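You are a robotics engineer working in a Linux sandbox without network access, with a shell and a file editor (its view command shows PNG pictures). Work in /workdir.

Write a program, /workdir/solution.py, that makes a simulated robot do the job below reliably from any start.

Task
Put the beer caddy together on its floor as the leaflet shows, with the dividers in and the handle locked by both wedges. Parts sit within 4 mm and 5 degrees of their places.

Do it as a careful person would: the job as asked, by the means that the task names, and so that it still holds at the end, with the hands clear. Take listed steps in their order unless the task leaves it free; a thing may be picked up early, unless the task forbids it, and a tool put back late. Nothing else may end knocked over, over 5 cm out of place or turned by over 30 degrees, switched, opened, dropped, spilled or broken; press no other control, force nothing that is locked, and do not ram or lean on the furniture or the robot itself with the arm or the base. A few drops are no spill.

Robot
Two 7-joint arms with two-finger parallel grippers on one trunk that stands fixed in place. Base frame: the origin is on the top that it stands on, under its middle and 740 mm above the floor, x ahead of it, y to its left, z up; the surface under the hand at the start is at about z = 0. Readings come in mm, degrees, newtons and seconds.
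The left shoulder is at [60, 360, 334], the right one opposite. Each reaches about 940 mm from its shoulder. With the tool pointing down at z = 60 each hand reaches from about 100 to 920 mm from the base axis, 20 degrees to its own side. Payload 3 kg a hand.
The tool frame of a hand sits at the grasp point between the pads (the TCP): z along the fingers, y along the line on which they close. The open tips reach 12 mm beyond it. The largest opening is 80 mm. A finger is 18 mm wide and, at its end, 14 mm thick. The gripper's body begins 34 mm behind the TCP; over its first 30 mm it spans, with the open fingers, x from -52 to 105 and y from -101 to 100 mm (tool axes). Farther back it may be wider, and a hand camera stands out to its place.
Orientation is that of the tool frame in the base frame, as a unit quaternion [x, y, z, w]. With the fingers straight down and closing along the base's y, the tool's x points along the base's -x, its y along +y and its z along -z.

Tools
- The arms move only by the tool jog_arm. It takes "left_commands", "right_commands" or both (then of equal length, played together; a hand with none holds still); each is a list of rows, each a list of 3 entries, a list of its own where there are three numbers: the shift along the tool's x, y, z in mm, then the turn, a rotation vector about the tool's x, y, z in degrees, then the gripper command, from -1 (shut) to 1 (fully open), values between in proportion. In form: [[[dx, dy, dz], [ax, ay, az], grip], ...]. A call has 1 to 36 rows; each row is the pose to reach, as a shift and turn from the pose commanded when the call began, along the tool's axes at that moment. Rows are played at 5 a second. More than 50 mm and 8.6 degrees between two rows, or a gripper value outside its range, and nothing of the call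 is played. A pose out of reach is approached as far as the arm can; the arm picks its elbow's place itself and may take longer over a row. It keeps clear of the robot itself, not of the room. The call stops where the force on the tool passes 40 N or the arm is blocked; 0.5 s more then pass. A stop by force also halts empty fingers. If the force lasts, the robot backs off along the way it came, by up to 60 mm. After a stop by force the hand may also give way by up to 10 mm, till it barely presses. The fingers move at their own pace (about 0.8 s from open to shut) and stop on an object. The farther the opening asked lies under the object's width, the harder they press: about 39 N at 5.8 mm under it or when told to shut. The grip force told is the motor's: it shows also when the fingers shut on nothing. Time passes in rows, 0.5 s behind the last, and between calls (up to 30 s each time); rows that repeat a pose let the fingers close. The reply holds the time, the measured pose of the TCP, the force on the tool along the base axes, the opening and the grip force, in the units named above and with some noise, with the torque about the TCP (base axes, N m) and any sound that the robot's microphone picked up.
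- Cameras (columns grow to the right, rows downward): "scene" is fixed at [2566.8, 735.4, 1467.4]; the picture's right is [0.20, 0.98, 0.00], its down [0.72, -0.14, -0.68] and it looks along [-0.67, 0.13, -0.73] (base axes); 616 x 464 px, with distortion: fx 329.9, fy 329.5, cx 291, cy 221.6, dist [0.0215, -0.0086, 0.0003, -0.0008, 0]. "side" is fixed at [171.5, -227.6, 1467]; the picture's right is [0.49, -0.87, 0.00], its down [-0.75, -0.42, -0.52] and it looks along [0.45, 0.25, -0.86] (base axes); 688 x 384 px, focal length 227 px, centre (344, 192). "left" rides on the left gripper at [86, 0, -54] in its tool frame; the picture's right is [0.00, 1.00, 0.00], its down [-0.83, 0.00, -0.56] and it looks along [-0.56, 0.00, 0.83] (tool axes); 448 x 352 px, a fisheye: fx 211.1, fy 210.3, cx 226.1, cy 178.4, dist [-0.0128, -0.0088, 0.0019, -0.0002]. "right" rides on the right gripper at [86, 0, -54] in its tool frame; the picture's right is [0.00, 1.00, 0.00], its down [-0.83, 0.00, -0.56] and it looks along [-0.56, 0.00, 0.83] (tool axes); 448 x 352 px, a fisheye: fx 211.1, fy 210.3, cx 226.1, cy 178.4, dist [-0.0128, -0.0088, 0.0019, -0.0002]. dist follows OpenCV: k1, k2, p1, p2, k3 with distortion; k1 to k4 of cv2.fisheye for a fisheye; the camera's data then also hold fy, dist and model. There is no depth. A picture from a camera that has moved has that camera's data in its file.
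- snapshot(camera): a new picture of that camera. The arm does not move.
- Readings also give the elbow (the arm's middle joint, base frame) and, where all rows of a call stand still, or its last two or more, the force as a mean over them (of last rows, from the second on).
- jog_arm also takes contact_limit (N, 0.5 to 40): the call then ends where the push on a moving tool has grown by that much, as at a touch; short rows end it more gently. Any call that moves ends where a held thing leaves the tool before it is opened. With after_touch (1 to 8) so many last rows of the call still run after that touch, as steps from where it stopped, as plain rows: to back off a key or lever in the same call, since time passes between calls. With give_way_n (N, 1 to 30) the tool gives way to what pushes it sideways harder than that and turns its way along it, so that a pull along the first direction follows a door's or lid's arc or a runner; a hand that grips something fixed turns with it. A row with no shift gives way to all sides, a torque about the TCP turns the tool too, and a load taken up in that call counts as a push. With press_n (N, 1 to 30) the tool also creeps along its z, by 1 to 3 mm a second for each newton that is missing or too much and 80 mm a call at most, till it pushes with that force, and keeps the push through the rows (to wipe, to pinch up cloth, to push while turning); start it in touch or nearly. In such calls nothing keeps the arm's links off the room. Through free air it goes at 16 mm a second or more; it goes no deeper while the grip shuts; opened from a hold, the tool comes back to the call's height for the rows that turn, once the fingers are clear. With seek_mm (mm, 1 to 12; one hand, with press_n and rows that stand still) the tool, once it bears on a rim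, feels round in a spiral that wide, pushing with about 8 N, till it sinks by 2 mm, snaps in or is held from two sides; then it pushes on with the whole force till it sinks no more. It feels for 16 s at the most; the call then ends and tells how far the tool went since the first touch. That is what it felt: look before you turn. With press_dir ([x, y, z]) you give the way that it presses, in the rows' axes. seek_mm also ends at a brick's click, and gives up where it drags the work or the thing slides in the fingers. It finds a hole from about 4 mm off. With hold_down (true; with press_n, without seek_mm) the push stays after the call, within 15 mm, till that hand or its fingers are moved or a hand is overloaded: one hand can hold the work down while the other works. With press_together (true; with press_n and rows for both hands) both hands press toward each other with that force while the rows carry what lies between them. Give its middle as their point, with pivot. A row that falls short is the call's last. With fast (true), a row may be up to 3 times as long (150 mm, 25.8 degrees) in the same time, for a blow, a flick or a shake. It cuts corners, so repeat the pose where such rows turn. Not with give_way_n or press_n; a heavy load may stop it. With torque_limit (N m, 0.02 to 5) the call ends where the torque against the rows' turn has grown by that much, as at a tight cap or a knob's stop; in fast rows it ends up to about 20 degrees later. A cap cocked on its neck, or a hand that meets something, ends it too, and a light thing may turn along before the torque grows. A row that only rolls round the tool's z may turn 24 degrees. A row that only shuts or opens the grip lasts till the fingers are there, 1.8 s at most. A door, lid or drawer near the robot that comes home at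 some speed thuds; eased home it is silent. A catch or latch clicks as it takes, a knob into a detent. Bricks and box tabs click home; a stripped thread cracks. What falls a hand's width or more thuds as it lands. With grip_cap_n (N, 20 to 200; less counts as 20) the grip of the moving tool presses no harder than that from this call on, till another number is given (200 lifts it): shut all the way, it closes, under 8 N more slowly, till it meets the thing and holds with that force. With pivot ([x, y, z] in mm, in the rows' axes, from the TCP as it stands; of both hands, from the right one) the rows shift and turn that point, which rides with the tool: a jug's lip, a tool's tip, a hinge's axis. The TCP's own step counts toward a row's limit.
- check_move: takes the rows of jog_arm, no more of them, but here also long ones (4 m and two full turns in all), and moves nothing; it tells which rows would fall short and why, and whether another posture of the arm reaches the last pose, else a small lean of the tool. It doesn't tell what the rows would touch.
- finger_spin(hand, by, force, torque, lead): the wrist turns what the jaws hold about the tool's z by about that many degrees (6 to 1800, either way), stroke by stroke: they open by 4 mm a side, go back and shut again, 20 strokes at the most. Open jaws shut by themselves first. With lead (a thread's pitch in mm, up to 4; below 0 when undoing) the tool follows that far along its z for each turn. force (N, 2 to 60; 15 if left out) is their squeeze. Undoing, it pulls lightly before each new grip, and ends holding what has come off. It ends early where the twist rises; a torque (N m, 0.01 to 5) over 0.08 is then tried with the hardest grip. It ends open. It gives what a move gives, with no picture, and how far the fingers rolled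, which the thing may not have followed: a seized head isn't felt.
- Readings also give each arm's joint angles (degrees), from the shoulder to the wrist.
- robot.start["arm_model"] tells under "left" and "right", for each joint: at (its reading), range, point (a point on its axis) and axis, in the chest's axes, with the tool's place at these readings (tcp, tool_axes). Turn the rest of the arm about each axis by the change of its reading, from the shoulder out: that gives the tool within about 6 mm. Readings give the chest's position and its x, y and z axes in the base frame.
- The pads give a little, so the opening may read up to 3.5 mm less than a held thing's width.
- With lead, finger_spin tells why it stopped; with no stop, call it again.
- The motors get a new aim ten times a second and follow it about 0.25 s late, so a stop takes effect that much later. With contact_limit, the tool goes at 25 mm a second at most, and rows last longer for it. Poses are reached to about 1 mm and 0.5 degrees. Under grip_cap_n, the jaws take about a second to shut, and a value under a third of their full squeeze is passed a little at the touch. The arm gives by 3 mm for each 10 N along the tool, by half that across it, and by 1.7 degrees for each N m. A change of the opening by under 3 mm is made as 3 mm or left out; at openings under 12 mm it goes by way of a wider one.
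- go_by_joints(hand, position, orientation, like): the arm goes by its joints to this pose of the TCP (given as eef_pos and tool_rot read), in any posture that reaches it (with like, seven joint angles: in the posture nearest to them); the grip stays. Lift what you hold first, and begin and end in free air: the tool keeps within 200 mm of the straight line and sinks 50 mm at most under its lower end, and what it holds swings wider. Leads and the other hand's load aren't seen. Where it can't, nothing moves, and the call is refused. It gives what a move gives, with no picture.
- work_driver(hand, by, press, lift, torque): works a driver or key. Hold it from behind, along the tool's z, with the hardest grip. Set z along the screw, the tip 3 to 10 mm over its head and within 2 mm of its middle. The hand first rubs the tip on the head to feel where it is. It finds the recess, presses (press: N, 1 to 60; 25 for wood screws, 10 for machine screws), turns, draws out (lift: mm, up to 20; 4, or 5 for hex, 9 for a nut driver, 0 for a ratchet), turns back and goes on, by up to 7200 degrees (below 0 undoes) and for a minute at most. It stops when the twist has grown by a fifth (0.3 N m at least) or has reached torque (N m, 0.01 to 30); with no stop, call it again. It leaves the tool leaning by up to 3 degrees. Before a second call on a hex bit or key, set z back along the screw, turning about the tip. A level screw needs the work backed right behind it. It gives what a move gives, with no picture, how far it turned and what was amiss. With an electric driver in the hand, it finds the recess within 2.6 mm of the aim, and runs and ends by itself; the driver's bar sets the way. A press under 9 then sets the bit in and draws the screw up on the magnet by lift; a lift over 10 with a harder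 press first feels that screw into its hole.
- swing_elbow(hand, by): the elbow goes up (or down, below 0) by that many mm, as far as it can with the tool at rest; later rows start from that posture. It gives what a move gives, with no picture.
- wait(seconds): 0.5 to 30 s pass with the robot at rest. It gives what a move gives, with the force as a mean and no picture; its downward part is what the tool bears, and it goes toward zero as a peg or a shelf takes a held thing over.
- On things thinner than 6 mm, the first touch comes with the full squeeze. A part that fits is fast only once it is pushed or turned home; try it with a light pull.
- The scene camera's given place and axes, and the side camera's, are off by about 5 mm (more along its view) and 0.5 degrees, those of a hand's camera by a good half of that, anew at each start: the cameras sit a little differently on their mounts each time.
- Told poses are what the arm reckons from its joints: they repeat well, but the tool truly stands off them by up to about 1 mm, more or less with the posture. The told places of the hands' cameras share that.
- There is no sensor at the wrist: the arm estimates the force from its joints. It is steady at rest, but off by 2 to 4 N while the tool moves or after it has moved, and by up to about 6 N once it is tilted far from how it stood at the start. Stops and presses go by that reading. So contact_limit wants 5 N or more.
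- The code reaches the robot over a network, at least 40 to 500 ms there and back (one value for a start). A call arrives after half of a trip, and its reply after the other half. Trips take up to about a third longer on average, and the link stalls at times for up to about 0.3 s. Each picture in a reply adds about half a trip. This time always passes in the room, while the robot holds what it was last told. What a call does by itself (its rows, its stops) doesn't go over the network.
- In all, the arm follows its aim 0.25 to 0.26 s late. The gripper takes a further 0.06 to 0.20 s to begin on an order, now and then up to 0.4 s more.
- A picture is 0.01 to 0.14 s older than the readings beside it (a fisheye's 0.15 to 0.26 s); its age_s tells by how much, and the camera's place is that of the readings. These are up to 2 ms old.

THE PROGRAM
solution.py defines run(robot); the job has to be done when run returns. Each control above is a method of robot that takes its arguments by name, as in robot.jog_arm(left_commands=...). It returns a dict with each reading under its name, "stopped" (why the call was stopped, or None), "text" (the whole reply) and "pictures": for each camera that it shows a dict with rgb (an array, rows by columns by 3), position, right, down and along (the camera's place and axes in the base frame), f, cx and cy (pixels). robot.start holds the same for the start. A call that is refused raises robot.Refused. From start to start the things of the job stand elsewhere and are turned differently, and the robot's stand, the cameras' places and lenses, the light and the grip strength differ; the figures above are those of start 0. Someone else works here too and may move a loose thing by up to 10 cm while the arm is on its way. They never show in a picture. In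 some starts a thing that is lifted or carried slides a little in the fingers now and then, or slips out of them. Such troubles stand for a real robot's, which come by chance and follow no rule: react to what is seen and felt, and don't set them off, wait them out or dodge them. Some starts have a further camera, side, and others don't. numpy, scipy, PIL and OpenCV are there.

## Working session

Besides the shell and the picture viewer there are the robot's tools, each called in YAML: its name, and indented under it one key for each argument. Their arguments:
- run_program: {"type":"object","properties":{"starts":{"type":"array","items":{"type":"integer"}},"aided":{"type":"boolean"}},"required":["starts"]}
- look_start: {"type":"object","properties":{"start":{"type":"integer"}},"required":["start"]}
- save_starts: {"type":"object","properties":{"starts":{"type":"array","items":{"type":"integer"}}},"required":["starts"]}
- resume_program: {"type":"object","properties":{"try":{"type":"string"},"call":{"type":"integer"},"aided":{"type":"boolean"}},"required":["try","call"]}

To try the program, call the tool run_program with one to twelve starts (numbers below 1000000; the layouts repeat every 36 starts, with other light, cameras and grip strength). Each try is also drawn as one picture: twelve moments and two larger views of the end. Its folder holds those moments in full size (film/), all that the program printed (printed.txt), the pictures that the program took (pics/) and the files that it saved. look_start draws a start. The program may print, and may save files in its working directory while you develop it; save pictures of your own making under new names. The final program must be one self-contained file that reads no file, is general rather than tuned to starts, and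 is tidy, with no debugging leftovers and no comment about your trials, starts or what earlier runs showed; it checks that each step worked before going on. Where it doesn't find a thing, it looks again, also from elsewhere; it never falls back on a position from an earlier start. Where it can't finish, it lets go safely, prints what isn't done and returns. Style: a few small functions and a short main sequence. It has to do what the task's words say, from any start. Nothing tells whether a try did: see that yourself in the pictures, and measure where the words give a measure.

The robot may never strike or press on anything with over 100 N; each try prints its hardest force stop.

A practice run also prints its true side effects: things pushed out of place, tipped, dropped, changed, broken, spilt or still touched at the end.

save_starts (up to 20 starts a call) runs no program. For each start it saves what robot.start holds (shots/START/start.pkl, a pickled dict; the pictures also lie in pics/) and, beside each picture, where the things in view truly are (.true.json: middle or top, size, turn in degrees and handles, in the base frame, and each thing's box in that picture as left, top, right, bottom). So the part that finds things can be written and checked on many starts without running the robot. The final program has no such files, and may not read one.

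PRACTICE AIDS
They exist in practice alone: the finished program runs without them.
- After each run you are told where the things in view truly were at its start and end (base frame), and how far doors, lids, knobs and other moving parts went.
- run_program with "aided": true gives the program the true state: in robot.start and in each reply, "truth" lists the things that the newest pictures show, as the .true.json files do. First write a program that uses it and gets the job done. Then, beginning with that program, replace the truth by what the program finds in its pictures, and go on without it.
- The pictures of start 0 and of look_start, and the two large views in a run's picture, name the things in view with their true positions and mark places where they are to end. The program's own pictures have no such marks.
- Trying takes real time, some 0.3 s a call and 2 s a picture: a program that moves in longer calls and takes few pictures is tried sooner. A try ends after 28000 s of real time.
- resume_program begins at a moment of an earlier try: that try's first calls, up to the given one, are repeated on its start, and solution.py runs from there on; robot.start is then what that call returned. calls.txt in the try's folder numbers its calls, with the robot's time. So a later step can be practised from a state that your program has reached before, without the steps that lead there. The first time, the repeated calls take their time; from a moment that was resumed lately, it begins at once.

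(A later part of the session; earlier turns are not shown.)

```bash
cd /workdir && cat src/a_geometry.py src/c_vision.py
```

```text
"""Builds the slotted beer caddy with two arms, in the order of its leaflet.

Parts are found and measured by fitting their outlines to the hand cameras' pictures.
One hand carries a part while the other one watches it go in. Units are mm and degrees.
"""
from collections import namedtuple
from contextlib import suppress
from functools import cache, cached_property
from itertools import product

import cv2
import numpy as np
from scipy.ndimage import distance_transform_edt, gaussian_filter, gaussian_filter1d
from scipy.sparse.csgraph import dijkstra
from scipy.spatial.distance import cdist
from scipy.spatial.transform import Rotation


class Trouble(Exception):
    """A step did not work."""


# ---------------------------------------------------------------- poses (4 x 4 matrices)

def frame(x=0.0, y=0.0, z=0.0, rx=0.0, ry=0.0, rz=0.0):
    """A shift, then turns about z, y and x; arrays give a stack of poses."""
    values = np.stack(np.broadcast_arrays(x, y, z, rx, ry, rz), -1).astype(float)
    return rigid(Rotation.from_euler("xyz", values[..., 3:], degrees=True).as_matrix(), values[..., :3])


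def rigid(axes, place):
    pose = np.zeros(np.shape(place)[:-1] + (4, 4))
    pose[..., :3, :3], pose[..., :3, 3], pose[..., 3, 3] = axes, place, 1
    return pose


def from_step(step):
    """The pose for a shift and a rotation vector."""
    step = np.array(step, float)
    return rigid(Rotation.from_rotvec(step[..., 3:], degrees=True).as_matrix(), step[..., :3])


def to_step(start, end):
    """The shift and rotation vector from one pose to another, in the axes of the first."""
    change = inv(start) @ end
    turn = Rotation.from_matrix(change[..., :3, :3]).as_rotvec(degrees=True)
    return np.concatenate([change[..., :3, 3], turn], -1)


def apart(start, end):
    """The distance and the angle between poses."""
    step = to_step(start, end)
    return norm(step[..., :3]), norm(step[..., 3:])


def between(start, end, mm, degrees):
    """Poses on the straight way to end, at most that far from each other."""
    distance, angle = apart(start, end)
    count = int(max(1, np.ceil(distance / mm), np.ceil(angle / degrees)))
    return start @ from_step(np.arange(1, count + 1)[:, None] / count * to_step(start, end))


def combinations(*values):
    """Every combination of the values, as one array for each."""
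    return np.array(list(product(*values))).T


def in_batches(function, size, *arrays):
    """What a function gives for all rows of the arrays, worked out for so many at a time."""
    starts = range(0, max(len(arrays[0]), 1), size)
    return np.concatenate([function(*(array[k:k + size] for array in arrays)) for k in starts])


def inv(pose):
    return np.linalg.inv(pose)


def norm(vectors):
    return np.sqrt(np.einsum("...k,...k", vectors, vectors))


def unit(vectors):
    return vectors / (norm(vectors)[..., None] + 1e-12)


def nearest_axis(vector):
    return np.trunc(vector / np.abs(vector).max())


def turned(pose, vectors):
    return vectors @ np.swapaxes(pose[..., :3, :3], -1, -2)


def placed(pose, points):
    return turned(pose, points) + pose[..., None, :3, 3]


# ---------------------------------------------------------------- shapes

HALF_TURNS = frame(rx=[0, 0, 180, 180], rz=[0, 180, 0, 180])
FLIP = HALF_TURNS[1]


class Shape:
    """A board: a counter-clockwise outline, drawn out along one axis, with holes and grooves."""
    CELL, RIM, GROOVE, EASED = 0.25, 12, 6, 0.22

    def __init__(self, outline, thickness, axis=1, holes=(), grooves=()):
        self.outline, self.half = np.array(outline, float), thickness / 2
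        self.holes = [np.array(hole, float)[::-1] for hole in holes]
        self.grooves = [np.array(groove, float)[::-1] for groove in grooves]
        self.axes = np.eye(3)[[k for k in range(3) if k != axis] + [axis]]
        self.low = np.r_[self.outline.min(0), -self.half] @ self.axes
        self.high = np.r_[self.outline.max(0), self.half] @ self.axes
        self.corner = self.outline.min(0) - self.RIM
        self.solid_map = self.distance_map([self.outline] + self.holes)
        self.groove_map = self.distance_map(self.grooves) if grooves else None
        self.points, self.along, self.face, self.side, self.across = self.edge_samples()
        self.core = self.points - 4 * self.side - 2 * self.face
        self.skin = self.skin_samples()
        self.twins = np.array([turn for turn in HALF_TURNS if self.alike(turn)])

    def alike(self, turn):
        return self.distance(placed(turn, self.points)).max() < 1

    def distance_map(self, polygons):
        size = ((np.ptp(self.outline, axis=0) + 2 * self.RIM) / self.CELL).astype(int)
        mask = np.zeros(size[::-1], np.uint8)
        cv2.fillPoly(mask, [np.round((p - self.corner) / self.CELL).astype(np.int32) for p in polygons], 1)
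        outside, inside = (cv2.distanceTransform(m, cv2.DIST_L2, 5) for m in (1 - mask, mask))
        return (outside - np.maximum(inside - 1, 0)) * self.CELL

    def distance(self, points):
        """Signed distance from the surface, below zero inside."""
        local = points @ self.axes.T
        cell = (local[..., :2] - self.corner) / self.CELL
        within = np.clip(cell, 0, np.array(self.solid_map.shape[::-1]) - 1)
        column, row = np.moveaxis(np.round(within).astype(int), -1, 0)
        flat = self.solid_map[row, column] + norm(cell - within) * self.CELL
        deep = np.abs(local[..., 2]) - self.half
        distance = np.where((flat > 0) & (deep > 0), np.hypot(flat, deep), np.maximum(flat, deep))
        if self.groove_map is None:
            return distance
        return np.maximum(distance, np.minimum(-self.groove_map[row, column], local[..., 2] - self.half + self.GROOVE))

    def edge_samples(self):
        """Points on the convex edges: direction, both faces' normals and the way across the narrow face."""
        rings = [(p, (1, -1), 2 * self.half) for p in [self.outline] + self.holes]
        rings += [(p, (1,), self.GROOVE) for p in self.grooves]
        up, rows = np.array([0, 0, 1.0]), []
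        for polygon, signs, depth in rings:
            corners = np.c_[polygon, np.zeros(len(polygon))]
            for before, a, b in zip(np.roll(corners, 1, 0), corners, np.roll(corners, -1, 0)):
                along, last = unit(b - a), unit(a - before)
                out, count = np.cross(along, up), int(round(norm(b - a) ** 0.8 / 2.2 - 0.6))
                for k, sign in product(range(count), signs):
                    point = a + (b - a) * (k + 0.75) / (count + 0.5) + sign * self.half * up
                    rows.append((point, along, sign * up, out, -sign * depth * up))
                if np.cross(last, along)[2] > 0.6 and len(signs) == 2:
                    rows += [(a + k * (self.half - 2) * up, up, np.cross(last, up), out, 0 * up)
                             for k in (-0.6, -0.2, 0.2, 0.6)]
        rows = np.array(rows) @ self.axes
        rows[:, 0] -= self.EASED * (rows[:, 2] + rows[:, 3])
        real = self.distance(rows[:, 0] - 0.5 * (rows[:, 2] + rows[:, 3])) < 0
        return rows[real].transpose(1, 0, 2)

    def skin_samples(self):
        """Points all over the surface, so close along the edges that no board passes between them unnoticed."""
        rim = np.concatenate([np.linspace(a, b, int(norm(b - a) / 8) + 1, endpoint=False)
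                              for a, b in zip(self.outline, np.roll(self.outline, -1, 0))])
        grid = combinations(*map(np.arange, self.outline.min(0), self.outline.max(0), (16, 16))).T
        grid = grid[self.distance(grid @ self.axes[:2]) < -2]
        layers = [(np.r_[rim, grid], level) for level in (-self.half, self.half)]
        layers += [(np.r_[self.outline, rim[k % 4::4]], level)
                   for k, level in enumerate(np.linspace(-self.half, self.half, int(self.half / 4) + 2)[1:-1])]
        return np.concatenate([flat @ self.axes[:2] + level * self.axes[2] for flat, level in layers])


def box(u0, u1, v0, v1, bevel=0.0):
    if not bevel:
        return [(u0, v0), (u1, v0), (u1, v1), (u0, v1)]
    return [(u0, v0 + bevel), (u0 + bevel, v0), (u1 - bevel, v0), (u1, v0 + bevel),
            (u1, v1 - bevel), (u1 - bevel, v1), (u0 + bevel, v1), (u0, v1 - bevel)]


def mirrored(half):
    """A whole outline from its right half, listed from the bottom up."""
    return list(half) + [(-u, v) for u, v in half[::-1]]


FLOOR = Shape(box(-128, 128, -83, 83), 18, axis=2, grooves=[box(-97.9, 97.9, -2.9, 2.9)],
              holes=[box(u - 6.4, u + 6.4, v - 15.4, v + 15.4) for u in (-108, 108) for v in (-36, 36)])
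PANEL = Shape([(-83, -125), (-51, -125), (-51, -140), (-49, -142), (-23, -142), (-21, -140), (-21, -125),
               (21, -125), (21, -140), (23, -142), (49, -142), (51, -140), (51, -125), (83, -125),
               (83, -10), (79.8, 20), (66.5, 68), (56.5, 93), (43.2, 116.5), (30.5, 129.5), (10, 141), (2, 142),
               (-7, 141), (-25.5, 130), (-31, 122), (-33.5, 104), (-32, 97), (-26, 87), (-14, 77), (5, 72), (9, 67),
               (12.3, 55), (11.3, 45), (4, 35.5), (-7, 24), (-39, 8.2), (-78, -5.8), (-83, -9)], 12,
              holes=[box(-10.5, 10.5, 100, 119)], grooves=[box(u - 5, u + 5, -150, 150) for u in (-71.5, 71.5)])
SLAT = Shape(mirrored([(79.5, -14), (86.5, -19), (105, -19), (107.3, -16.5),
                       (107.3, 16.5), (105, 19), (86.5, 19), (79.5, 14)]), 9)
LONG = Shape(mirrored([(97.5, -48), (97.5, 48), (39.9, 48), (36.9, 45), (36.9, 3), (31.1, 3), (31.1, 45), (28.1, 48)]), 5)
SHORT = Shape(mirrored([(2.9, 0), (2.9, -45), (66, -45), (66, 45)]), 5)
HANDLE = Shape(box(-140.8, 140.8, -10, 10, 3.5), 18, axis=2,
               holes=[box(u - 7.8, u + 7.8, -4.5, 4.5) for u in (-120.8, 120.8)])
WEDGE = Shape([(-10.5, -31), (-9.5, -32), (-3.5, -32), (2.9, -1.5), (10.5, -1.5), (10.5, 26.7), (5.3, 32), (-10.5, 32)], 8)
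LEAFLET = Shape(box(-210, 210, -148.5, 148.5), 3)
LEAFLET.core = np.array([(153, 0, 40), (70, 0, 45), (-35, 0, 40), (-150, 0, 45), (-55, 0, -90), (-153, 0, -85)])

FINGER = Shape([(0, -8), (10, -22), (10, -36), (27, -36), (27, -20), (15, 0), (14, 12), (0, 12)], 20, axis=0)
PALM = Shape([(-31, -108), (31, -108), (26, -70), (21, -40), (17, -34), (-17, -34), (-21, -40), (-26, -70)], 204)
BLOCK = Shape(box(-53, -20, -84, -42), 38)
WRIST = Shape(box(-50, 50, -250, -108), 100)
CAMERA = Shape([(30, -98), (92, -85), (111, -67), (98, -48), (79, -58), (76, -70), (30, -88)], 26)


class Body:
    """A shape at a pose in the base frame."""

    def __init__(self, shape, pose):
        self.shape, self.pose = shape, pose

    @property
    def place(self):
        return self.pose[:3, 3]

    @property
    def skin(self):
        return placed(self.pose, self.shape.skin)

    @property
    def fallen(self):
        return abs(self.pose[2, 2]) < 0.7

    def distance(self, points):
        return self.shape.distance((points - self.place) @ self.pose[:3, :3])

    def hides(self, eye, points, margin):
        """Which of the points cannot be seen from the eye because of this body."""
        start = (points - self.place) @ self.pose[:3, :3]
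        way = (eye - points) @ self.pose[:3, :3] + 1e-9
        a, b = (self.shape.low - margin - start) / way, (self.shape.high + margin - start) / way
        enter, leave = np.minimum(a, b).max(1).clip(0), np.maximum(a, b).min(1).clip(None, 1)
        hidden = enter < leave
        steps = np.linspace(enter[hidden], leave[hidden], 22)[1:-1, :, None]
        hidden[hidden] = (self.shape.distance(start[hidden] + steps * way[hidden]) < margin).any(0)
        return hidden


def hand_bodies(tool, opening):
    fingers = [Body(FINGER, tool @ frame(rz=turn) @ frame(y=opening / 2)) for turn in (0, 180)]
    return fingers + [Body(shape, tool) for shape in (PALM, BLOCK, CAMERA)]



# ---------------------------------------------------------------- pictures

DARK = (LONG, SHORT, WEDGE)


class Mount:
    """How a hand camera sits off its told place."""

    def __init__(self):
        self.pose = np.eye(4)


class View:
    """A fisheye picture, with the hands as they stood when it was taken."""
    STEP = 0.25

    def __init__(self, picture, mount, hands):
        axes = Rotation.from_matrix(np.array([picture[key] for key in ("right", "down", "along")]).T)
        self.pose, self.mount = rigid(axes.as_matrix(), picture["position"]), mount
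        self.told = self.pose  #D
        self.hands = [body for body in hands if body.distance(self.pose[:3, 3]) > 8]
        self.focal, self.centre = np.array([picture["f"], picture["fy"]]), np.array([picture["cx"], picture["cy"]])
        self.bend = np.r_[1, picture["dist"]][::-1]
        self.image = (picture["rgb"].astype(np.float32) / 255) ** 2

    @property
    def camera(self):
        return self.pose @ self.mount.pose

    def project(self, points):
        local = (points - self.camera[:3, 3]) @ self.camera[:3, :3]
        off = np.hypot(local[..., :1], local[..., 1:2]) + 1e-9
        angle = np.minimum(np.arctan2(off, local[..., 2:]), 1.5)
        return self.centre + self.focal * local[..., :2] * (angle * np.polyval(self.bend, angle ** 2) / off)

    def shows(self, pixels):
        size = np.array(self.image.shape[1::-1])
        return ((pixels > 4) & (pixels < size - 5)).all(-1) & (norm(pixels - size / 2) < size[0] / 2 - 12)

    def sees(self, points, others):
        seen = self.shows(self.project(points))
        for body, margin in [(body, 1.5) for body in self.hands] + [(body, -0.2) for body in others]:
            seen[seen] = ~body.hides(self.camera[:3, 3], points[seen], margin)
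        return seen

    def edges(self, body, scene):
        """The numbers of the body's edge points that are in sight."""
        shape, eye = body.shape, self.camera[:3, 3]
        points = placed(body.pose, shape.points)
        sight = unit(eye - points)
        face, side = ((turned(body.pose, normals) * sight).sum(1) for normals in (shape.face, shape.side))
        pixels, across = self.crossings(points, turned(body.pose, shape.along))
        width = np.abs(((self.project(placed(body.pose, shape.points + shape.across)) - pixels) * across).sum(1))
        seen = (np.maximum(face, side) > 0) & ((np.minimum(face, side) < 0) | (width > 3) | (width == 0))
        seen &= (np.hypot(face, side) > 0.3) & above_rack(points)
        lifted = points + 0.6 * turned(body.pose, shape.face + shape.side)
        seen[seen] = self.sees(lifted[seen], {*scene, body})
        return np.flatnonzero(seen)

    def crossings(self, points, along):
        """The pixels of edge points, and the directions across the edges there."""
        pixels = self.project(points)
        return pixels, unit(self.project(points + 0.1 * along) - pixels)[..., ::-1] * (1, -1)

    def measure(self, body, index, reach):
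        """Edge points, how moving them moves their pixels, how far off the picture's edges lie and how sharp they are."""
        points = placed(body.pose, body.shape.points[index])
        pixels, across = self.crossings(points, turned(body.pose, body.shape.along[index]))
        steps = np.arange(-2 * reach - 2, 2 * reach + 2.01, self.STEP)
        line = pixels[:, None] + steps[:, None] * across[:, None]
        strips = [(line + k * across[:, None, ::-1] * (1, -1)).astype(np.float32) for k in (-1.5, -0.5, 0.5, 1.5)]
        profile = np.mean([cv2.remap(self.image, strip, None, cv2.INTER_LINEAR) for strip in strips], 0)
        slope = norm(gaussian_filter1d(profile, 0.6 / self.STEP, axis=1, order=1, mode="nearest")) / self.STEP
        level = np.sqrt(gaussian_filter1d(norm(profile), 1 / self.STEP, axis=1, mode="nearest") + 1e-3)
        sharp = slope / (2 * level * (level + 0.25))
        before, here, after = slope[:, :-2], slope[:, 1:-1], slope[:, 2:]
        merit = ((here > before) & (here >= after)) * sharp[:, 1:-1] / (1 + (steps[1:-1] / reach) ** 2) ** 2
        best = np.arange(len(points)), merit.argmax(1)
        fraction = (after - before)[best] / (2 * np.maximum((2 * here - before - after)[best], 1e-6))
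        rates = np.stack([((self.project(points + 0.1 * axis) - pixels) * across).sum(1) for axis in np.eye(3)], 1) / 0.1
        return points, rates, steps[1:-1][best[1]] + fraction.clip(-1, 1) * self.STEP, sharp[:, 1:-1][best]

    def taken_by(self, bodies):
        """The pixels that show one of the bodies or nothing."""
        mask = (~self.shows(np.mgrid[:self.image.shape[1], :self.image.shape[0]].T)).astype(np.uint8, order="C")
        for pixels in (self.project(body.skin) for body in bodies):
            if self.shows(pixels).any():
                cv2.fillConvexPoly(mask, cv2.convexHull(pixels[self.shows(pixels)].astype(np.int32)), 1)
        return cv2.dilate(mask, np.ones((5, 5))) > 0

    @cached_property
    def covered(self):
        return self.taken_by(self.hands)

    @cached_property
    def off_wood(self):
        """Per pixel: the angle to the nearest colour of any wood, and of dark red wood."""
        red, green, blue = np.moveaxis(np.log(cv2.GaussianBlur(self.image, (0, 0), 0.8) + 0.004) / 2, -1, 0)
        grey = ~self.covered & (red - blue <= np.percentile((red - blue)[~self.covered], 15))
        ruddy, yellow = (tint - np.median(tint[grey]) for tint in (red - green, green - blue))
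        warm = (ruddy + yellow > 0.2 - 0.1 * np.exp(2 * red)) & (ruddy > 0)
        masks = (warm | (red > -0.05), warm & (ruddy > 0.1 + 0.45 * yellow))
        return [cv2.distanceTransform(cv2.medianBlur(np.uint8(~mask), 3), cv2.DIST_L2, 3) / self.focal[0] for mask in masks]

    @cached_property
    def grain(self):
        """Per pixel: how clear an edge runs there and its doubled direction, as a complex number."""
        colour = np.log(cv2.GaussianBlur(self.image, (0, 0), 0.8) + 0.02) / 2
        slope = np.gradient(colour, axis=1) + 1j * np.gradient(colour, axis=0)
        tensor = gaussian_filter((slope ** 2).mean(2), 1.2)
        return tensor / np.sqrt(np.abs(tensor) * (np.abs(tensor) + 0.07 ** 2) + 1e-12) * ~self.covered

    def at(self, layer, pixels):
        column, row = np.moveaxis(np.clip(pixels + 0.5, 0, np.array(layer.shape[1::-1]) - 1).astype(int), -1, 0)
        return layer[row, column]


def above_rack(points):
    """Which of a part's points are too high to be hidden by a rack on the table."""
    heights = points[:, 2]
    return (heights > min(heights.max() / 2, 33)) | (heights.min() > 10)


def thinned(items, count):
    return items[np.random.default_rng(0).permutation(len(items))[:count]]


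def leverage(pose, points, rates):
    """How the pixels move with a shift and turn of the pose that carries the points."""
    return np.c_[rates @ pose[:3, :3], np.radians(np.cross(points - pose[:3, 3], rates)) @ pose[:3, :3]]


def fit(views, bodies, scene, loose, reaches=(3, 2, 1.5, 1, 1)):
    """Shifts the loose bodies, views and mounts, each within its six spreads, till the outlines match the pictures."""
    sights = [(view, body, index) for view, body in product(views, bodies) if len(index := view.edges(body, scene))]
    first, spread = np.array([thing.pose for thing in loose]), np.concatenate(list(loose.values()))
    columns = {thing: slice(6 * k, 6 * k + 6) for k, thing in enumerate(loose)}
    for reach in reaches if sights else ():
        rows = []
        for view, body, index in sights:
            points, rates, offsets, sharp = view.measure(body, index, reach)
            block = np.zeros((len(index), len(spread)))
            for thing, pose, sign in ((body, body.pose, 1), (view, view.pose, -1), (view.mount, view.camera, -1)):
                if thing in loose:
                    block[:, columns[thing]] = sign * leverage(pose, points, rates)
            rows.append((block, offsets, np.clip(sharp / 0.12, 0, 1) ** 2 / 0.3))
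        block, offsets, trust = (np.concatenate(part) for part in zip(*rows))
        moved, step = to_step(first, np.array([thing.pose for thing in loose])).ravel(), np.zeros(len(spread))
        for scale in (reach, 0.6 * reach, 0.4 * reach, 0.4 * reach):
            weighted = block.T * trust / (1 + ((offsets - block @ step) / scale) ** 2) ** 1.5
            step = np.linalg.solve(weighted @ block + np.diag(spread ** -2.0), weighted @ offsets - moved / spread ** 2)
        for thing in loose:
            thing.pose = thing.pose @ from_step(step[columns[thing]])


def readings(body, views, scene):
    """What the views measure along the body's outline, in one array for each quantity."""
    found = [view.measure(body, index, 1) for view in views if len(index := view.edges(body, scene))]
    return [np.concatenate(part) for part in zip((np.zeros((0, 3)), np.zeros((0, 3)), [], []), *found)]


def support(body, views, scene):
    """The share of the body's outline that the pictures bear out."""
    _, _, offsets, sharp = readings(body, views, scene)
    return ((np.abs(offsets) < 0.8) & (sharp > 0.035)).sum() / (len(sharp) + 3 * len(views) + 1)


def lead(rival, body, views, scene):
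    """By how much the pictures bear out a rival better than the body, along the edges where the two differ."""
    change, shares = rival.pose @ inv(body.pose) - np.eye(4), []
    for each in (rival, body):
        points, rates, offsets, sharp = readings(each, views, scene)
        weights = np.minimum((placed(change, points) * rates).sum(1) ** 2, 1)
        shares.append(weights @ ((np.abs(offsets) < 0.6) * np.minimum(sharp / 0.07, 1) ** 2) / (weights.sum() + 8))
    return shares[0] - shares[1]


def settle_on(body, poses, views, scene):
    """Gives the body that one of a row of poses which the pictures bear out best, in doubt the first."""
    change = poses[-1] @ inv(poses[0]) - np.eye(4)
    change /= norm(placed(change, body.skin)).max()
    scores = -0.25 * norm(placed(poses - poses[0], body.shape.skin)).max(1).clip(0, 10)
    for k, pose in enumerate(poses):
        points, rates, offsets, sharp = readings(Body(body.shape, pose), views, set(scene) - {body})
        telling = (placed(change, points) * unit(rates)).sum(1) ** 2
        scores[k] += telling @ (np.exp(-offsets ** 2) * np.minimum(sharp / 0.1, 1) - 0.2)
    body.pose = poses[scores.argmax()]


def likeness(shape, poses, views, index):
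    """For many poses: how well the edge points of these numbers fall on edges of the pictures."""
    points = placed(poses, shape.points[index])
    total, count = np.zeros(len(poses)), np.full(len(poses), len(index) / 2)
    for view in views:
        face, side = ((turned(poses, normals[index]) * (view.camera[:3, 3] - points)).sum(2) > 0
                      for normals in (shape.face, shape.side))
        pixels, across = view.crossings(points, turned(poses, shape.along[index]))
        seen = (face != side) & ~view.at(view.covered, pixels)
        total += (seen * (view.at(view.grain, pixels) * (across @ (1, -1j)) ** 2).real.clip(0) ** 2).sum(1)
        count += seen.sum(1)
    return total / count


class Search:
    """Looks for parts that rest on the table, so far along x and y from a centre, past bodies that are in the way."""
    CELL = 4

    def __init__(self, views, centre, reach, in_the_way=()):
        self.blind = {view: view.covered | view.taken_by(in_the_way) for view in views}
        steps = [np.arange(-half - 180, half + 181, self.CELL) for half in reach]
        grid = np.stack(np.meshgrid(*steps, [0], indexing="ij"), -1)[:, :, 0]
        self.views, self.area, self.grid = views, (np.abs(grid[..., :2]) < reach).all(2), grid + (*centre[:2], 0)

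    @cache
    def wood(self, level, dark):
        """For a layer of space: 1 where it looks like wood from all sides, -1 where it doesn't, 0 where unseen."""
        points, votes = self.grid + (0, 0, level * self.CELL), 0
        for view in self.views:
            pixels = view.project(points)
            near = [view.at(off, pixels) * norm(points - view.camera[:3, 3]) < self.CELL for off in view.off_wood]
            votes += np.select([near[dark], near[0]], [1, -1.2], -3.5) * ~view.at(self.blind[view], pixels)
        return np.sign(votes).astype(np.int8)

    def places(self, shape, stance):
        """Poses at which the shape covers only wood colour, with other colours nearby."""
        core, found, dark = placed(stance, shape.core), [np.zeros((0, 4, 4), np.float32)], shape in DARK
        core = thinned(core[above_rack(core)], 24)
        layer = self.wood(round(core[:, 2].min() / self.CELL), dark)
        near = [distance_transform_edt(layer != kind) * self.CELL < 20 + np.ptp(core[:, 0]) / 2 for kind in (1, -1)]
        spots = np.argwhere(self.area & near[0] & near[1])
        span = 180 if shape.alike(inv(stance) @ frame(rz=180) @ stance) else 360
        for yaw in np.arange(0, span, min(15, 300 // norm(core[:, :2]).max() + 1)):
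            left, unseen = spots, np.zeros(len(spots))
            for i, j, level in np.round(placed(frame(rz=yaw), core) / self.CELL).astype(int):
                unseen += np.array([1, 0, 9])[self.wood(level, dark)[left[:, 0] + i, left[:, 1] + j]]
                left, unseen = left[unseen < 9], unseen[unseen < 9]
            if len(left):
                found.append(np.float32(frame(*self.grid[tuple(left.T)].T, rz=yaw) @ stance))
        return np.concatenate(found)

    def find(self, shape, stances, scene, count, least=0.5):
        poses = ranked(shape, np.concatenate([self.places(shape, stance) for stance in stances]), self.views, 16)
        found = []
        while len(found) < count:
            for body in found[-1:] or scene:
                poses = poses[clear_of(body, shape, poses, 24 if shape is WEDGE else 8)]
            body = best_match(shape, poses[:600], self.views, scene + found, None, look_alikes(shape), least)
            if not body:
                break
            found.append(body)
        return found


def look_alikes(shape):
    """Changes of a resting part's pose that are easily overlooked."""
    return [FLIP, *frame(y=(4, -4)), *(frame(z=(4, -4)) if shape is SLAT else ())]


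def resting(body):
    """How far a thing on the table may be off a pose that is nearly right."""
    if body.shape in (LEAFLET, PANEL) or body.fallen:
        return 5, 5, 3, 2, 1, 4
    return 5, 5, 0.2 if body.shape in DARK else 1, 0.05, 0.05, 4


def clear_of(body, shape, poses, margin):
    """At which poses the shape does not share its room with the body."""
    core = thinned(shape.core, 16)
    return in_batches(lambda some: (body.distance(placed(some, core)) < margin).sum(1) < 3, 4000, poses)


def ranked(shape, poses, views, count):
    """The poses, the likeliest first, judged by so many edge points."""
    if not len(poses):
        return poses
    index = thinned(np.flatnonzero(above_rack(placed(poses[0], shape.points))), count)
    return poses[np.argsort(-in_batches(lambda some: likeness(shape, some, views, index), 1000, poses))]


def best_match(shape, poses, views, scene, spread, changes=(), least=0.5):
    """The body that the pictures bear out best, fitted from the likeliest poses and with those changes, or None."""
    def attempt(pose, reaches):
        body = Body(shape, pose)
        fit(views, [body], scene, {body: resting(body) if spread is None else spread}, reaches)
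        shares[body] = support(body, views, scene) * all(clear_of(other, shape, body.pose[None], 0) for other in scene)

    poses, shares = ranked(shape, poses, views, 80), {None: least}
    while len(poses) and len(shares) < 6 and max(shares.values()) < 0.8:
        attempt(poses[0], (3, 2, 1.5, 1))
        poses = poses[Body(shape, poses[0]).distance(placed(poses, thinned(shape.skin, 40))).max(1) > 7]
    if body := max(shares, key=shares.get):
        for change in changes:
            attempt(body.pose @ change, (1.5, 1, 1))
    print(np.sort(list(shares.values())[1:])[::-1][:3].round(2).tolist(), end=' ')  #D
    return max(shares, key=shares.get)
```

```bash
cd /workdir && cat src/e_plan.py src/g_main.py
```

```text
# ---------------------------------------------------------------- grasps

def grasps(places, tilts, rolls=(0,), turn=0, stance=frame()):
    """Tool poses on a part and their costs, from places (x, z, cost) and tilts in and out of the part's plane."""
    rows = [(*place, *rest) for place, *rest in product(places, tilts, rolls, (0, 180))]
    x, z, cost, tilt, roll, side = np.array(rows).T
    poses = inv(stance) @ frame(x, 0, z, rx=roll, rz=turn) @ frame(ry=tilt) @ frame(rx=180, rz=side)
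    return poses, cost + (tilt / 40) ** 2 + np.abs(roll) / 3


def joined(*choices):
    return [np.concatenate(part) for part in zip(*choices)]


def both(*values):
    return [sign * value for value in values for sign in ((1, -1) if value else (1,))]


# To carry a part.
GRASPS = {
    PANEL: grasps([(8, 128, 0)], both(0, 10, 20, 30, 38)),
    SLAT: grasps([(x, 6, abs(x) / 60) for x in both(0, 29, 64)] + [(x, 12, 4) for x in both(95)],
                 both(0, 8, 16, 25, 35, 45), both(0, 8, 16)),
    LONG: grasps([(x, z, abs(x) / 60 + z / 8 - 4) for x in both(0, 9, 18, 52, 85) for z in (38, 43)],
                 both(0, 4, 8, 12, 16, 25)),
    SHORT: grasps([(x, 32, 0) for x in both(54)], both(0, 10, 20, 28, 34, 40), both(0, 6, 12, 18, 23, 28, 33)),
    HANDLE: grasps([(x, z, z / 4 + abs(x) / 100) for x in both(20, 105, 129) for z in (6, 10)], both(0, 15, 25, 35, 45)),
    WEDGE: joined(grasps([(0, 17, 0)], both(0, 4, 8, 12, 16, 19, 22, 26), turn=90),
                  grasps([(-5.5, 19, 0)], [0], stance=frame(rx=180))),
}
# To push it down with the shut fingers.
PRESSES = {
    PANEL: grasps([(2, 159, 0)], both(0, 10)),
    SLAT: grasps([(x, 31, abs(x) / 10) for x in both(0, 25)], both(0, 10, 16)),
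    LONG: grasps([(x, 65, abs(x) / 10) for x in both(0, 9, 18)], both(0, 4, 8, 12)),
    SHORT: grasps([(x, 62, abs(x) / 10) for x in both(0, 12)], both(0, 10), both(0, 8, 16), turn=90),
    WEDGE: grasps([(1, 49, 0)], both(0, 10), both(0, 8), turn=90),
}
# To shove a wedge, to slide the handle, to pick up a slat that lies flat.
BESIDE = grasps([(22.8, 14.5, 0)], [8], both(0, 8, 16))
MIDDLE = grasps([(x, 6, 0) for x in both(20)], both(0, 15))
FALLEN = grasps([(x, z, z / 4 + abs(x) / 60) for x in both(0, 35, 65, 96) for z in (5, 9, 12)],
                both(0, 15, 30, 45), stance=frame(rx=90))
SPARE = {PANEL: 38, SLAT: 13, LONG: 43, SHORT: 33, HANDLE: 8, WEDGE: 13}  # the opening beyond a part's width
BACK = frame(z=-60)
LIFT = frame(z=50)
Hold = namedtuple("Hold", "cost arm part pose grasp joints")


def width(shape, grasp):
    return np.abs(nearest_axis(grasp[:3, 1])) @ (shape.high - shape.low)


def gape(shape, grasp):
    """The opening with which the fingers come to a part and leave it."""
    return width(shape, grasp) + SPARE[shape]


def square(grasps):
    return np.abs(grasps[:, :3, 1]).max(1) > 0.9999


def squared(grasp):
    """The grasp once the pads have turned the part flat between them."""
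    closing = grasp[:3, 1]
    return rigid(Rotation.align_vectors([nearest_axis(closing)], [closing])[0].as_matrix() @ grasp[:3, :3], grasp[:3, 3])


def way_back(stops):
    """The axis of the goal that points to where the part comes from."""
    return nearest_axis(stops[0, :3, 3])


def holds(arm, part, pose, stops=None, choice=None, shut=False):
    """The grasps, best first, with which the arm can lift the part from the pose, or bring it there by way of the stops."""
    def hand_room(poses, tools):
        return np.minimum(gaps(placed(poses, skin), [Body(part.shape, np.eye(4))]), bounds(placed(tools, skin), bodies))

    def arm_room(tools, joints):
        balls = arm.chain.balls(joints)
        return np.minimum(clearance(placed(tools, skin[skin[:, 2] < -20]), *balls, bodies),
                          arm.other.chain.distance(PARKED[:1], *balls) - 8)

    poses, costs = choice or GRASPS[part.shape]
    skin = hand_skin(0 if shut else gape(part.shape, poses[0]))
    bodies = [body for body in arm.scene if body is not part]
    if stops is None:
        tools = np.stack([pose @ poses @ BACK, pose @ poses, LIFT @ pose @ poses], 1)
    else:
        tools = pose @ stops[[0, -2, -1]] @ poses[:, None]
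        behind = poses[:, :3, 3] @ way_back(stops) > (part.shape.skin @ way_back(stops)).max() - 40
        in_sight = arm.sign * tools[:, 0, 1, 2] < (0.45 if choice else 0.3)
        costs = np.where(behind & in_sight & (square(poses) | bool(choice)), costs, np.inf)
    free = np.isfinite(costs) & (in_batches(hand_room, 50, poses, tools[:, 1 if stops is None else 2]) > 0.5)
    index, joints = arm.chain.postures(tools[free, 0], both(0, 20, 45, 70))
    index, chain = np.flatnonzero(free)[index], joints[:, None]
    for k in (1, 2):
        joints, solved = arm.chain.solve(tools[index, k], chain[:, -1])
        index, chain = index[solved], np.concatenate([chain, joints[:, None]], 1)[solved]
    room = in_batches(arm_room, 100, tools[index].reshape(-1, 4, 4), chain.reshape(-1, 7)).reshape(-1, 3).min(1)
    costs = arm.varied(costs)[index] + arm.chain.strain(chain.reshape(-1, 7)).reshape(-1, 3).max(1) + 12 / room.clip(0.1)
    best = {}
    for k in np.argsort(costs):
        if room[k] > 2:
            best.setdefault(index[k], Hold(costs[k], arm, part, pose, poses[index[k]], chain[k]))
    return list(best.values())


def as_held(arm):
    """The grasps that equal the one with which the arm holds its load; a wedge in the very fingertips tilts too easily."""
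    poses = arm.load.shape.twins @ inv(arm.grip)
    return poses, np.where((poses[:, 2, 3] > 30) & (arm.load.shape is WEDGE), np.inf, 0)


def side_by_side(shape, grasp, others, margin=8):
    """Which of the other grasps leave room beside a hand that holds the part with the first one."""
    hand = hand_bodies(grasp, gape(shape, grasp)) + [Body(WRIST, grasp)]
    return gaps(placed(others, np.r_[hand_skin(gape(shape, grasp)), WRIST.skin]), hand) > margin


def next_grasps(arm, grasp, puts):
    """What the other hand is to grip next, None for nothing, so that this grasp leads to one of the puts; cheapest first."""
    found = []
    for put in puts[:16]:
        shape = put.part.shape
        wanted = shape.twins @ put.grasp
        if put.arm is not arm:
            found += [(put.cost + 2, other) for other in wanted[side_by_side(shape, grasp, wanted)]]
        elif (np.add(*apart(grasp, wanted)) < 3).any():
            found.append((put.cost, None))
    for put in [] if found else puts[:3]:
        poses, costs = GRASPS[shape]
        poses = (HALF_TURNS[:, None] @ poses[square(poses) & (costs < 4)]).reshape(-1, 4, 4)
        poses = thinned(poses[shape.distance(poses[:, :3, 3]) < 0], 60)
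        poses = poses[side_by_side(shape, grasp, poses)]
        for wanted in shape.twins @ put.grasp:
            found += [(put.cost + 6, other) for other in poses[side_by_side(shape, wanted, poses)]]
    return sorted(found, key=lambda choice: choice[0])


def meetings(giver, grasp, centre):
    """Postures of both arms, the best first, in which the other hand can go for the giver's load with that grasp."""
    taker = giver.other
    heading, dip, spin = combinations((-50, -25, 0, 25), (0, 20, 40, 60), range(0, 360, 45))
    parts = frame(rz=taker.sign * (90 + heading)) @ frame(ry=90 + dip) @ frame(rz=spin) @ giver.grip
    parts[:, :3, 3] = centre
    givers, first = giver.chain.postures(parts @ inv(giver.grip))
    takers, second = taker.chain.postures(parts @ grasp)
    backed, solved = taker.chain.solve(parts[takers] @ grasp @ BACK, second)
    bodies = [body for body in giver.scene if body is not giver.load]
    solved &= clearance(*taker.extent(backed), bodies) > MARGIN
    costs = giver.varied(giver.chain.strain(first))[:, None] + taker.chain.strain(second) + taker.chain.strain(backed)
    pairs = np.argwhere((givers[:, None] == takers) & solved & (clearance(*giver.extent(first), bodies) > MARGIN)[:, None])
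    for i, j in sorted(pairs, key=lambda pair: costs[tuple(pair)]):
        if taker.elbow_room(np.array([second[j], backed[j]]), first[[i]]).min() > 8:
            yield first[i], backed[j]


def run(robot):
    job, to_do = Job(robot), list(STEPS)
    try:
        job.retry(job.survey)
        job.mount(LAY_READY)
        while to_do:
            job.mount(to_do[0])
            to_do.pop(0)
        job.retry(job.right_wedges)
    except (Trouble, robot.Refused) as trouble:
        undone = [step.name for step in to_do] + ["setting the wedges straight"]
        print(f"Stopped because {trouble}. Not done: {', '.join(undone)}.")
    for action in (job.set_down, job.withdraw):
        with suppress(Trouble, robot.Refused):
            action()
```

```bash
cd /workdir && sed -n 1,270p src/f_job.py
```

```text
# ---------------------------------------------------------------- the leaflet's steps

# goals: the part's pose on the caddy's floor, or equal ones; stops: the poses on its way in, seen from the goal;
# watch: target, distance, sides and slant for the other hand's camera, in the goal's axes.
Step = namedtuple("Step", "name shape goals stops watch")
LAY_READY = Step("handle", HANDLE, frame(-10, 194, rz=(0, 180)), frame(z=(50, 0.5)), ((0, 0, 30), 300, (-90, 90), 55))
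STEPS = [
    *(Step("end panel", PANEL, [frame(108 * end, 0, 134, rz=90 * end)], frame(z=(55, 23, 7, -0.5)),
           ((0, 8, -84), 240, 90 - 45 * end, 50)) for end in (1, -1)),
    *(Step("slat", SLAT, [frame(0, 71.5 * side, z, rz=90 - 90 * side)], frame(z=(245 - z, 192 - z, 155 - z, 138 - z, -0.5)),
           ((0, 0, 120 - z), 280, (-90, 90), 58)) for z in (28, 66, 104) for side in (-1, 1)),
    Step("long divider", LONG, frame(0, 0, 51, rz=(0, 180)),
         frame((0, 0, 0, 2.8, 0.8), (70, 0, 0, 0, 0), (255, 130, 14, 5.5, -0.5), ry=(0, 0, 2.5, 2.5, 0)),
         ((0, 0, 80), 270, (-90, 90), 60)),
    *(Step("short divider", SHORT, [frame(34 * end, 0, 54, rz=90 * end)], frame(z=(150, 120, 92, 75, 34)),
           ((0, 0, 86), 280, (40, 140), 50)) for end in (1, -1)),
    Step("handle", HANDLE, [frame(0, 0, 243.2)], frame((-265, -260, -236, -48, -22, 0), 0, (25, 0, 0, 0, 0, 0)),
         ((-114, 0, 0), 200, 300, 65)),
    *(Step("wedge", WEDGE, [frame(124.8 * end, 0, 253.5, rz=90 - 90 * end)], frame((4, 3, 2), 0, (75, 35, 22)),
           ((0, 0, 9), 190, (-40, 40), 65)) for end in (-1, 1)),
]
KIT = {LEAFLET: 1, PANEL: 2, HANDLE: 1, SLAT: 6, LONG: 1, SHORT: 2, WEDGE: 2}

# More sights, given like a step's watch.
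FROM_ABOVE = {"left": [((200, -40, 60), 430, 125, 35), ((-220, -40, 60), 450, 80, 35), ((-200, 0, 60), 430, 10, 25)],
              "right": [((-250, 0, 60), 420, 60, 15), ((220, -30, 60), 430, 200, 30), ((320, 0, 40), 390, 150, 22)]}
FROM_NEAR = {"left": [((x, -30, 0), 250, side, 30) for x, side in ((-60, 20), (0, 90), (60, 160))],
             "right": [((x, -30, 0), 250, side, 30) for x, side in ((0, 270), (60, 180), (-40, 90))]}
BY_THE_ENDS = {"left": [((-200, -60, 30), 260, 80, 35), ((210, -50, 30), 260, 100, 40), ((0, 170, 0), 300, 90, 20)],
               "right": [((-180, -110, 30), 220, 90, 20), ((180, -110, 30), 220, 90, 20), ((300, 30, 30), 260, 150, 25)]}
FAR_HOLE = ((102, 0, 0), 200, 240, 65)
FACE_ON = ((0, 0, 0), 240, (-90, 90), 85)
HANDLE_END = ((135, 0, 12), 190, (-55, 55), 55)
WEDGE_SIDE = ((125, 0, 12), 170, (-80, 80), 70)

MOUNT_ERROR = (4, 4, 6, 0.6, 0.6, 0.6)
ARM_ERROR = (0.5, 0.5, 0.5, 0.1, 0.1, 0.1)
WEDGE_PLAY = (1.5, 0.5, 0.5, 0.5, 3, 0.5)
CAUGHT = {PANEL: 6, SLAT: 5, LONG: 3.2, SHORT: 5, HANDLE: 6, WEDGE: 4}  # a part that lags this much has caught
NUDGES = 0.5 * np.array([(0, 0, 0), (0, 0, 0), (0, 1, 0), (0, -1, 0), (1, 0, 1), (-1, 0, -1),
                         (0, 2, 0), (0, -2, 0), (2, 0, 2), (-2, 0, -2)])
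LEANS = {PANEL: (frame(z=-127), 4), LONG: (frame(z=-48), 13)}  # a board's foot, and how far it can lean
SWINGS = (-9, 9, -7, 5.5, -4, 3, -2, 1, 0)
LONG_SHOVE, SHORT_SHOVE = 12.5, 2.7


def stances(shape, fallen=False):
    """How a thing stands on the table or in its rack; a slat that has fallen may lie flat on either."""
    if shape is LEAFLET:
        return [frame(z=138, rx=30.2)]
    flat = frame(z=(4.5, 13, 21), rx=90) if fallen and shape is SLAT else []
    return [frame(z=shape.high[2] + (0 if shape in (FLOOR, HANDLE) else 3.7)), *flat]


def short_of(part, pose, way):
    """How far any point of the part is still back from a pose, on the way by which it comes in."""
    return ((placed(inv(pose) @ part.pose, part.shape.skin) - part.shape.skin) @ way).max()


def settle_lean(body, upright, views, scene):
    """Finds out how a board leans that stands loosely on its foot."""
    body.pose = upright
    if body.shape in LEANS:
        foot, most = LEANS[body.shape]
        for angles in (np.linspace(0, most, 11), (0, most / 30)):
            settle_on(body, body.pose @ foot @ frame(rx=both(*angles)) @ inv(foot), views, scene)


def best(holds_found):
    return sorted(holds_found, key=lambda hold: hold.cost)


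def come_to(holds_found):
    """Brings a free hand before the best of the holds, with the other arm parked; gives that hold."""
    for hold in best(hold for hold in holds_found if not hold.arm.load):
        hold.arm.other.park(hold.joints)
        hold.arm.travel(hold.joints[0], hold.joints)
        return hold
    raise Trouble("no free hand reaches the part")


class Job:
    """The two arms, and what they know of the table."""

    def __init__(self, robot):
        self.scene, self.built, self.misses, self.homes, self.floor, self.source = [], [], [], {}, None, None
        self.left, self.right = self.arms = [Arm(robot, side, self.scene) for side in ("left", "right")]
        self.left.other, self.right.other = self.right, self.left

    def look(self, *arms):
        arms[0].settle()
        return [arm.look() for arm in arms]

    def find_floor(self):
        for arm in self.arms:
            arm.move(frame(z=max(450 - arm.aim[2, 3], 0)) @ arm.aim, stride=40)
        views = self.look(*self.arms)
        found = Search(views, (550, -50), (330, 450)).find(FLOOR, stances(FLOOR), [], 1)
        if not found:
            raise Trouble("the caddy's floor is not in sight")
        self.floor = found[0]
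        self.floor.pose = self.floor.pose @ frame(rz=0 if self.floor.pose[0, 0] > 0 else 180)
        self.scene[:] = self.built[:] = [self.floor]
        return views

    def calibrate(self, views):
        """Fits the cameras' mounts together with the parts."""
        bodies = [body for body in self.scene if body.shape is not LEAFLET]
        loose = {arm.mount: MOUNT_ERROR for arm in self.arms} | {body: resting(body) for body in bodies}
        self.floor.pose = frame(*self.floor.place[:2], rz=to_step(np.eye(4), self.floor.pose)[5]) @ stances(FLOOR)[0]
        loose[self.floor] = (8, 8, 0.1, 0.02, 0.02, 2)
        fit(views, bodies, self.scene, loose, (5, 4, 3, 2, 1.5))
        fit(views, bodies, self.scene, loose | {view: ARM_ERROR for view in views}, (1.5, 1, 1))

    def lacking(self, shape):
        return KIT[shape] - sum(body.shape is shape for body in self.scene)

    def search(self, views, shapes):
        """Adds to the scene what it still lacks of these shapes."""
        search = Search(views, self.floor.place + (10, -45, 0), (400, 260), self.built[1:])
        fallen, least = self.left.failures > 0, 0.5 - 0.02 * self.left.failures
        for shape in filter(self.lacking, shapes):
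            self.scene += search.find(shape, stances(shape, fallen), self.scene, self.lacking(shape), least)

    def tour(self, sights, lowest):
        """Pictures of points that are given in the axes of the caddy's floor, taken from above that height."""
        views = []
        for arm in self.arms:
            for sight in sights[arm.side]:
                if arm.face(self.floor.pose, *sight, lowest):
                    views += self.look(arm)
            arm.park()
        return views

    def survey(self):
        views = self.find_floor()
        self.right.park()
        for sights, lowest, shapes in ((FROM_ABOVE, 330, (LEAFLET, PANEL)), (FROM_NEAR, 130, KIT)):
            views += self.tour(sights, lowest)
            self.calibrate(views)
            self.search(views, shapes)
        self.calibrate(views)

    def lined_up(self, views):
        """The views, with the arms' small errors taken out by a fit to the caddy."""
        fit(views, self.built, self.scene, {view: ARM_ERROR for view in views}, (2, 1.5, 1))
        return views

    def look_again(self):
        """Searches for the loose things that are not clearly where they were; one found nowhere else may have stayed."""
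        views, doubts = self.lined_up(self.tour(FROM_ABOVE, 330)), {}
        for body in [body for body in self.scene if body not in self.built]:
            if support(body, views, self.scene) < 0.8:
                fit(views, [body], self.scene, {body: (2, 2, 0.3, 0.1, 0.1, 1)}, (2, 1))
                print('again', body.place, round(support(body, views, self.scene), 2))  #D
            doubts[body] = (0.78 if body.shape in (SLAT, HANDLE) else 0.4) - support(body, views, self.scene)
            if doubts[body] > 0:
                self.scene.remove(body)
        self.search(views, KIT)
        if any(map(self.lacking, KIT)):
            self.search(views + self.lined_up(self.tour(BY_THE_ENDS, 130)), KIT)
        for body in sorted(doubts, key=doubts.get):
            if 0 < doubts[body] < 0.2 and self.lacking(body.shape):
                self.scene.append(body)

    def puts(self, step, part, arms, choice=None):
        """The holds with which the arms can put the part in."""
        goals = self.floor.pose @ step.goals
        return best(hold for arm, goal in product(arms, goals) for hold in holds(arm, part, goal, step.stops, choice))

    def choose(self, step):
        """The best hold for picking up a part for the step, rather not where the fingers have missed before."""
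        parts = [body for body in self.scene if body.shape is step.shape and body not in self.built]
        if not parts:
            raise Trouble(f"no {step.name} is in sight")
        puts, plans = self.puts(step, parts[0], self.arms), []
        picks = (pick._replace(cost=pick.cost + 6 * sum(apart(miss, pick.pose @ pick.grasp)[0] < 30 for miss in self.misses))
                 for part, arm in product(parts, self.arms)
                 for pick in holds(arm, part, part.pose, choice=FALLEN if part.fallen else None))
        for pick in best(picks):
            if not puts or plans and pick.cost + puts[0].cost > plans[0].cost:
                break
            costs = [cost for cost, _ in next_grasps(pick.arm, squared(pick.grasp), puts)]
            plans = best(plans + [pick._replace(cost=pick.cost + min(costs, default=np.inf))])
        if not plans or plans[0].cost == np.inf:
            raise Trouble(f"no {step.name} can be gripped")
        return plans[0]

    def look_close(self, arm, part):
        """The pose of a resting part, as the hand that is about to take it sees it."""
        swing = 100 / part.shape.high[0]
        y, yaw = combinations(range(-9, 10), swing * np.arange(-4, 4.1, 0.8))
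        views, others, spread = self.look(arm), set(self.scene) - {part}, (swing / 3, 1, 0.3, 0.5, 0.1, swing)
        seen = best_match(part.shape, part.pose[None], views, others, spread, [FLIP], -1)
        share = support(seen, views, others)
        seen = best_match(part.shape, part.pose @ frame(y=y, rz=yaw), views, others, spread, [FLIP], share + 0.1) or seen
        unclear, moved = support(seen, views, others) < 0.4 - 0.03 * arm.failures, norm(seen.place - part.place) > 6
        if unclear or moved and not arm.failures:
            raise Trouble("the part is no longer where it was seen")
        print('pick', arm.side, part.place, 'moved', to_step(part.pose, seen.pose))  #D
        return seen.pose

    def pick(self, hold):
        arm, part = hold.arm, hold.part
        arm.travel(hold.joints[0], hold.joints)
        self.source = part.pose = self.look_close(arm, part)
        self.grab(arm, part, FLIP @ hold.grasp if apart(hold.pose, part.pose)[1] > 90 else hold.grasp)
        on_its_side = part.shape is HANDLE and arm.width < 2 * HANDLE.half + 0.4
        arm.grip = inv(squared(inv(self.source) @ arm.aim)) @ frame(rx=90 * on_its_side)
        arm.move(LIFT @ arm.aim, stride=6)
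        return arm

    def grab(self, arm, part, grasp):
        """Shuts the fingers on a part; if their tips meet a rack on the last few mm, they take it that much higher."""
        arm.opening, tool = gape(part.shape, grasp), part.pose @ grasp
        arm.move(tool @ BACK)
        if not arm.move(tool, contact_limit=10):
            arm.move(arm.aim @ frame(z=-1.5))
        if apart(tool, arm.aim)[0] < 11:
            arm.fingers(0)
            print('width', arm.width, 'force', arm.force)  #D
            if 1 < arm.width < width(part.shape, grasp) + 20:
                return arm.hold(part)
        self.misses.append(tool)
        self.let_go(arm, part)
        raise Trouble("the fingers missed the part")

    def let_go(self, arm, part, *way):
        arm.fingers(gape(part.shape, inv(part.pose) @ arm.tool))
        arm.move(*way or [arm.aim @ BACK], stride=12)
        arm.fingers(WIDE)

    def watch(self, arm):
        """Pictures from both hands, squared with the caddy; notes how its boards lean and where its handle lies."""
        views = self.look(arm, arm.other)
        loose = {view: ARM_ERROR for view in views}
        for body, home in self.homes.items():
            if body.shape is HANDLE:
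                loose[body] = (1, 0.3, 0.1, 0.05, 0.05, 0.1)
            else:
                settle_lean(body, home, views, self.scene)
        fit(views, self.built, self.scene, loose, (3, 2, 1.5, 1))
        return views

    def measure(self, arm, doubt=0.0):
        """Finds out how the load lies in the hand; with more doubt it takes more to believe that it has slid."""
        part, views, grasp = arm.load, self.watch(arm), squared(inv(arm.grip))
        expected = part.pose  #D
        part.pose, closing, others = arm.tool @ inv(grasp), np.abs(grasp[:3, 1]), set(self.scene) - {part}
        play, firm = np.r_[1, 1, 1, 0.05 + closing], np.r_[0.25 + 0.75 * closing, 0.05 + 0.15 * closing]
        slid, flips = Body(part.shape, part.pose), [FLIP] if part.shape is WEDGE else []
        fit(views, [part], others, {part: firm}, (2, 1.5, 1))
        fit(views, [slid], others, {slid: play}, (4, 3, 2, 1.5, 1))
        if (share := support(slid, views, others)) < 0.7:
            x, z, turn = combinations(range(-24, 25, 3), range(-24, 25, 3), both(*range(0, 90 if arm.failures else 19, 3)))
            grips = np.r_[frame(x, 0, z, ry=turn) @ inv(grasp), inv(grasp) @ frame(x=range(-100, 101, 2))]
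            grips = grips[part.shape.distance(inv(grips)[:, :3, 3]) < 11]
            slid = best_match(part.shape, arm.tool @ grips, views, others, play, flips, share + 0.1) or slid
        gain = lead(slid, part, views, others)  #D
        if lead(slid, part, views, others) > doubt:
            part.pose = slid.pose
        fit(views, self.built + [part], self.scene, {part: firm} | {view: ARM_ERROR for view in views}, (1, 1))
        print('in hand', round(support(part, views, others), 2), to_step(expected, part.pose), round(gain, 2))  #D
        if support(part, views, others) < 0.33:
            raise Trouble("the part in the hand is not to be made out")
        arm.hold(part)

    def hand_over(self, giver, step):
```

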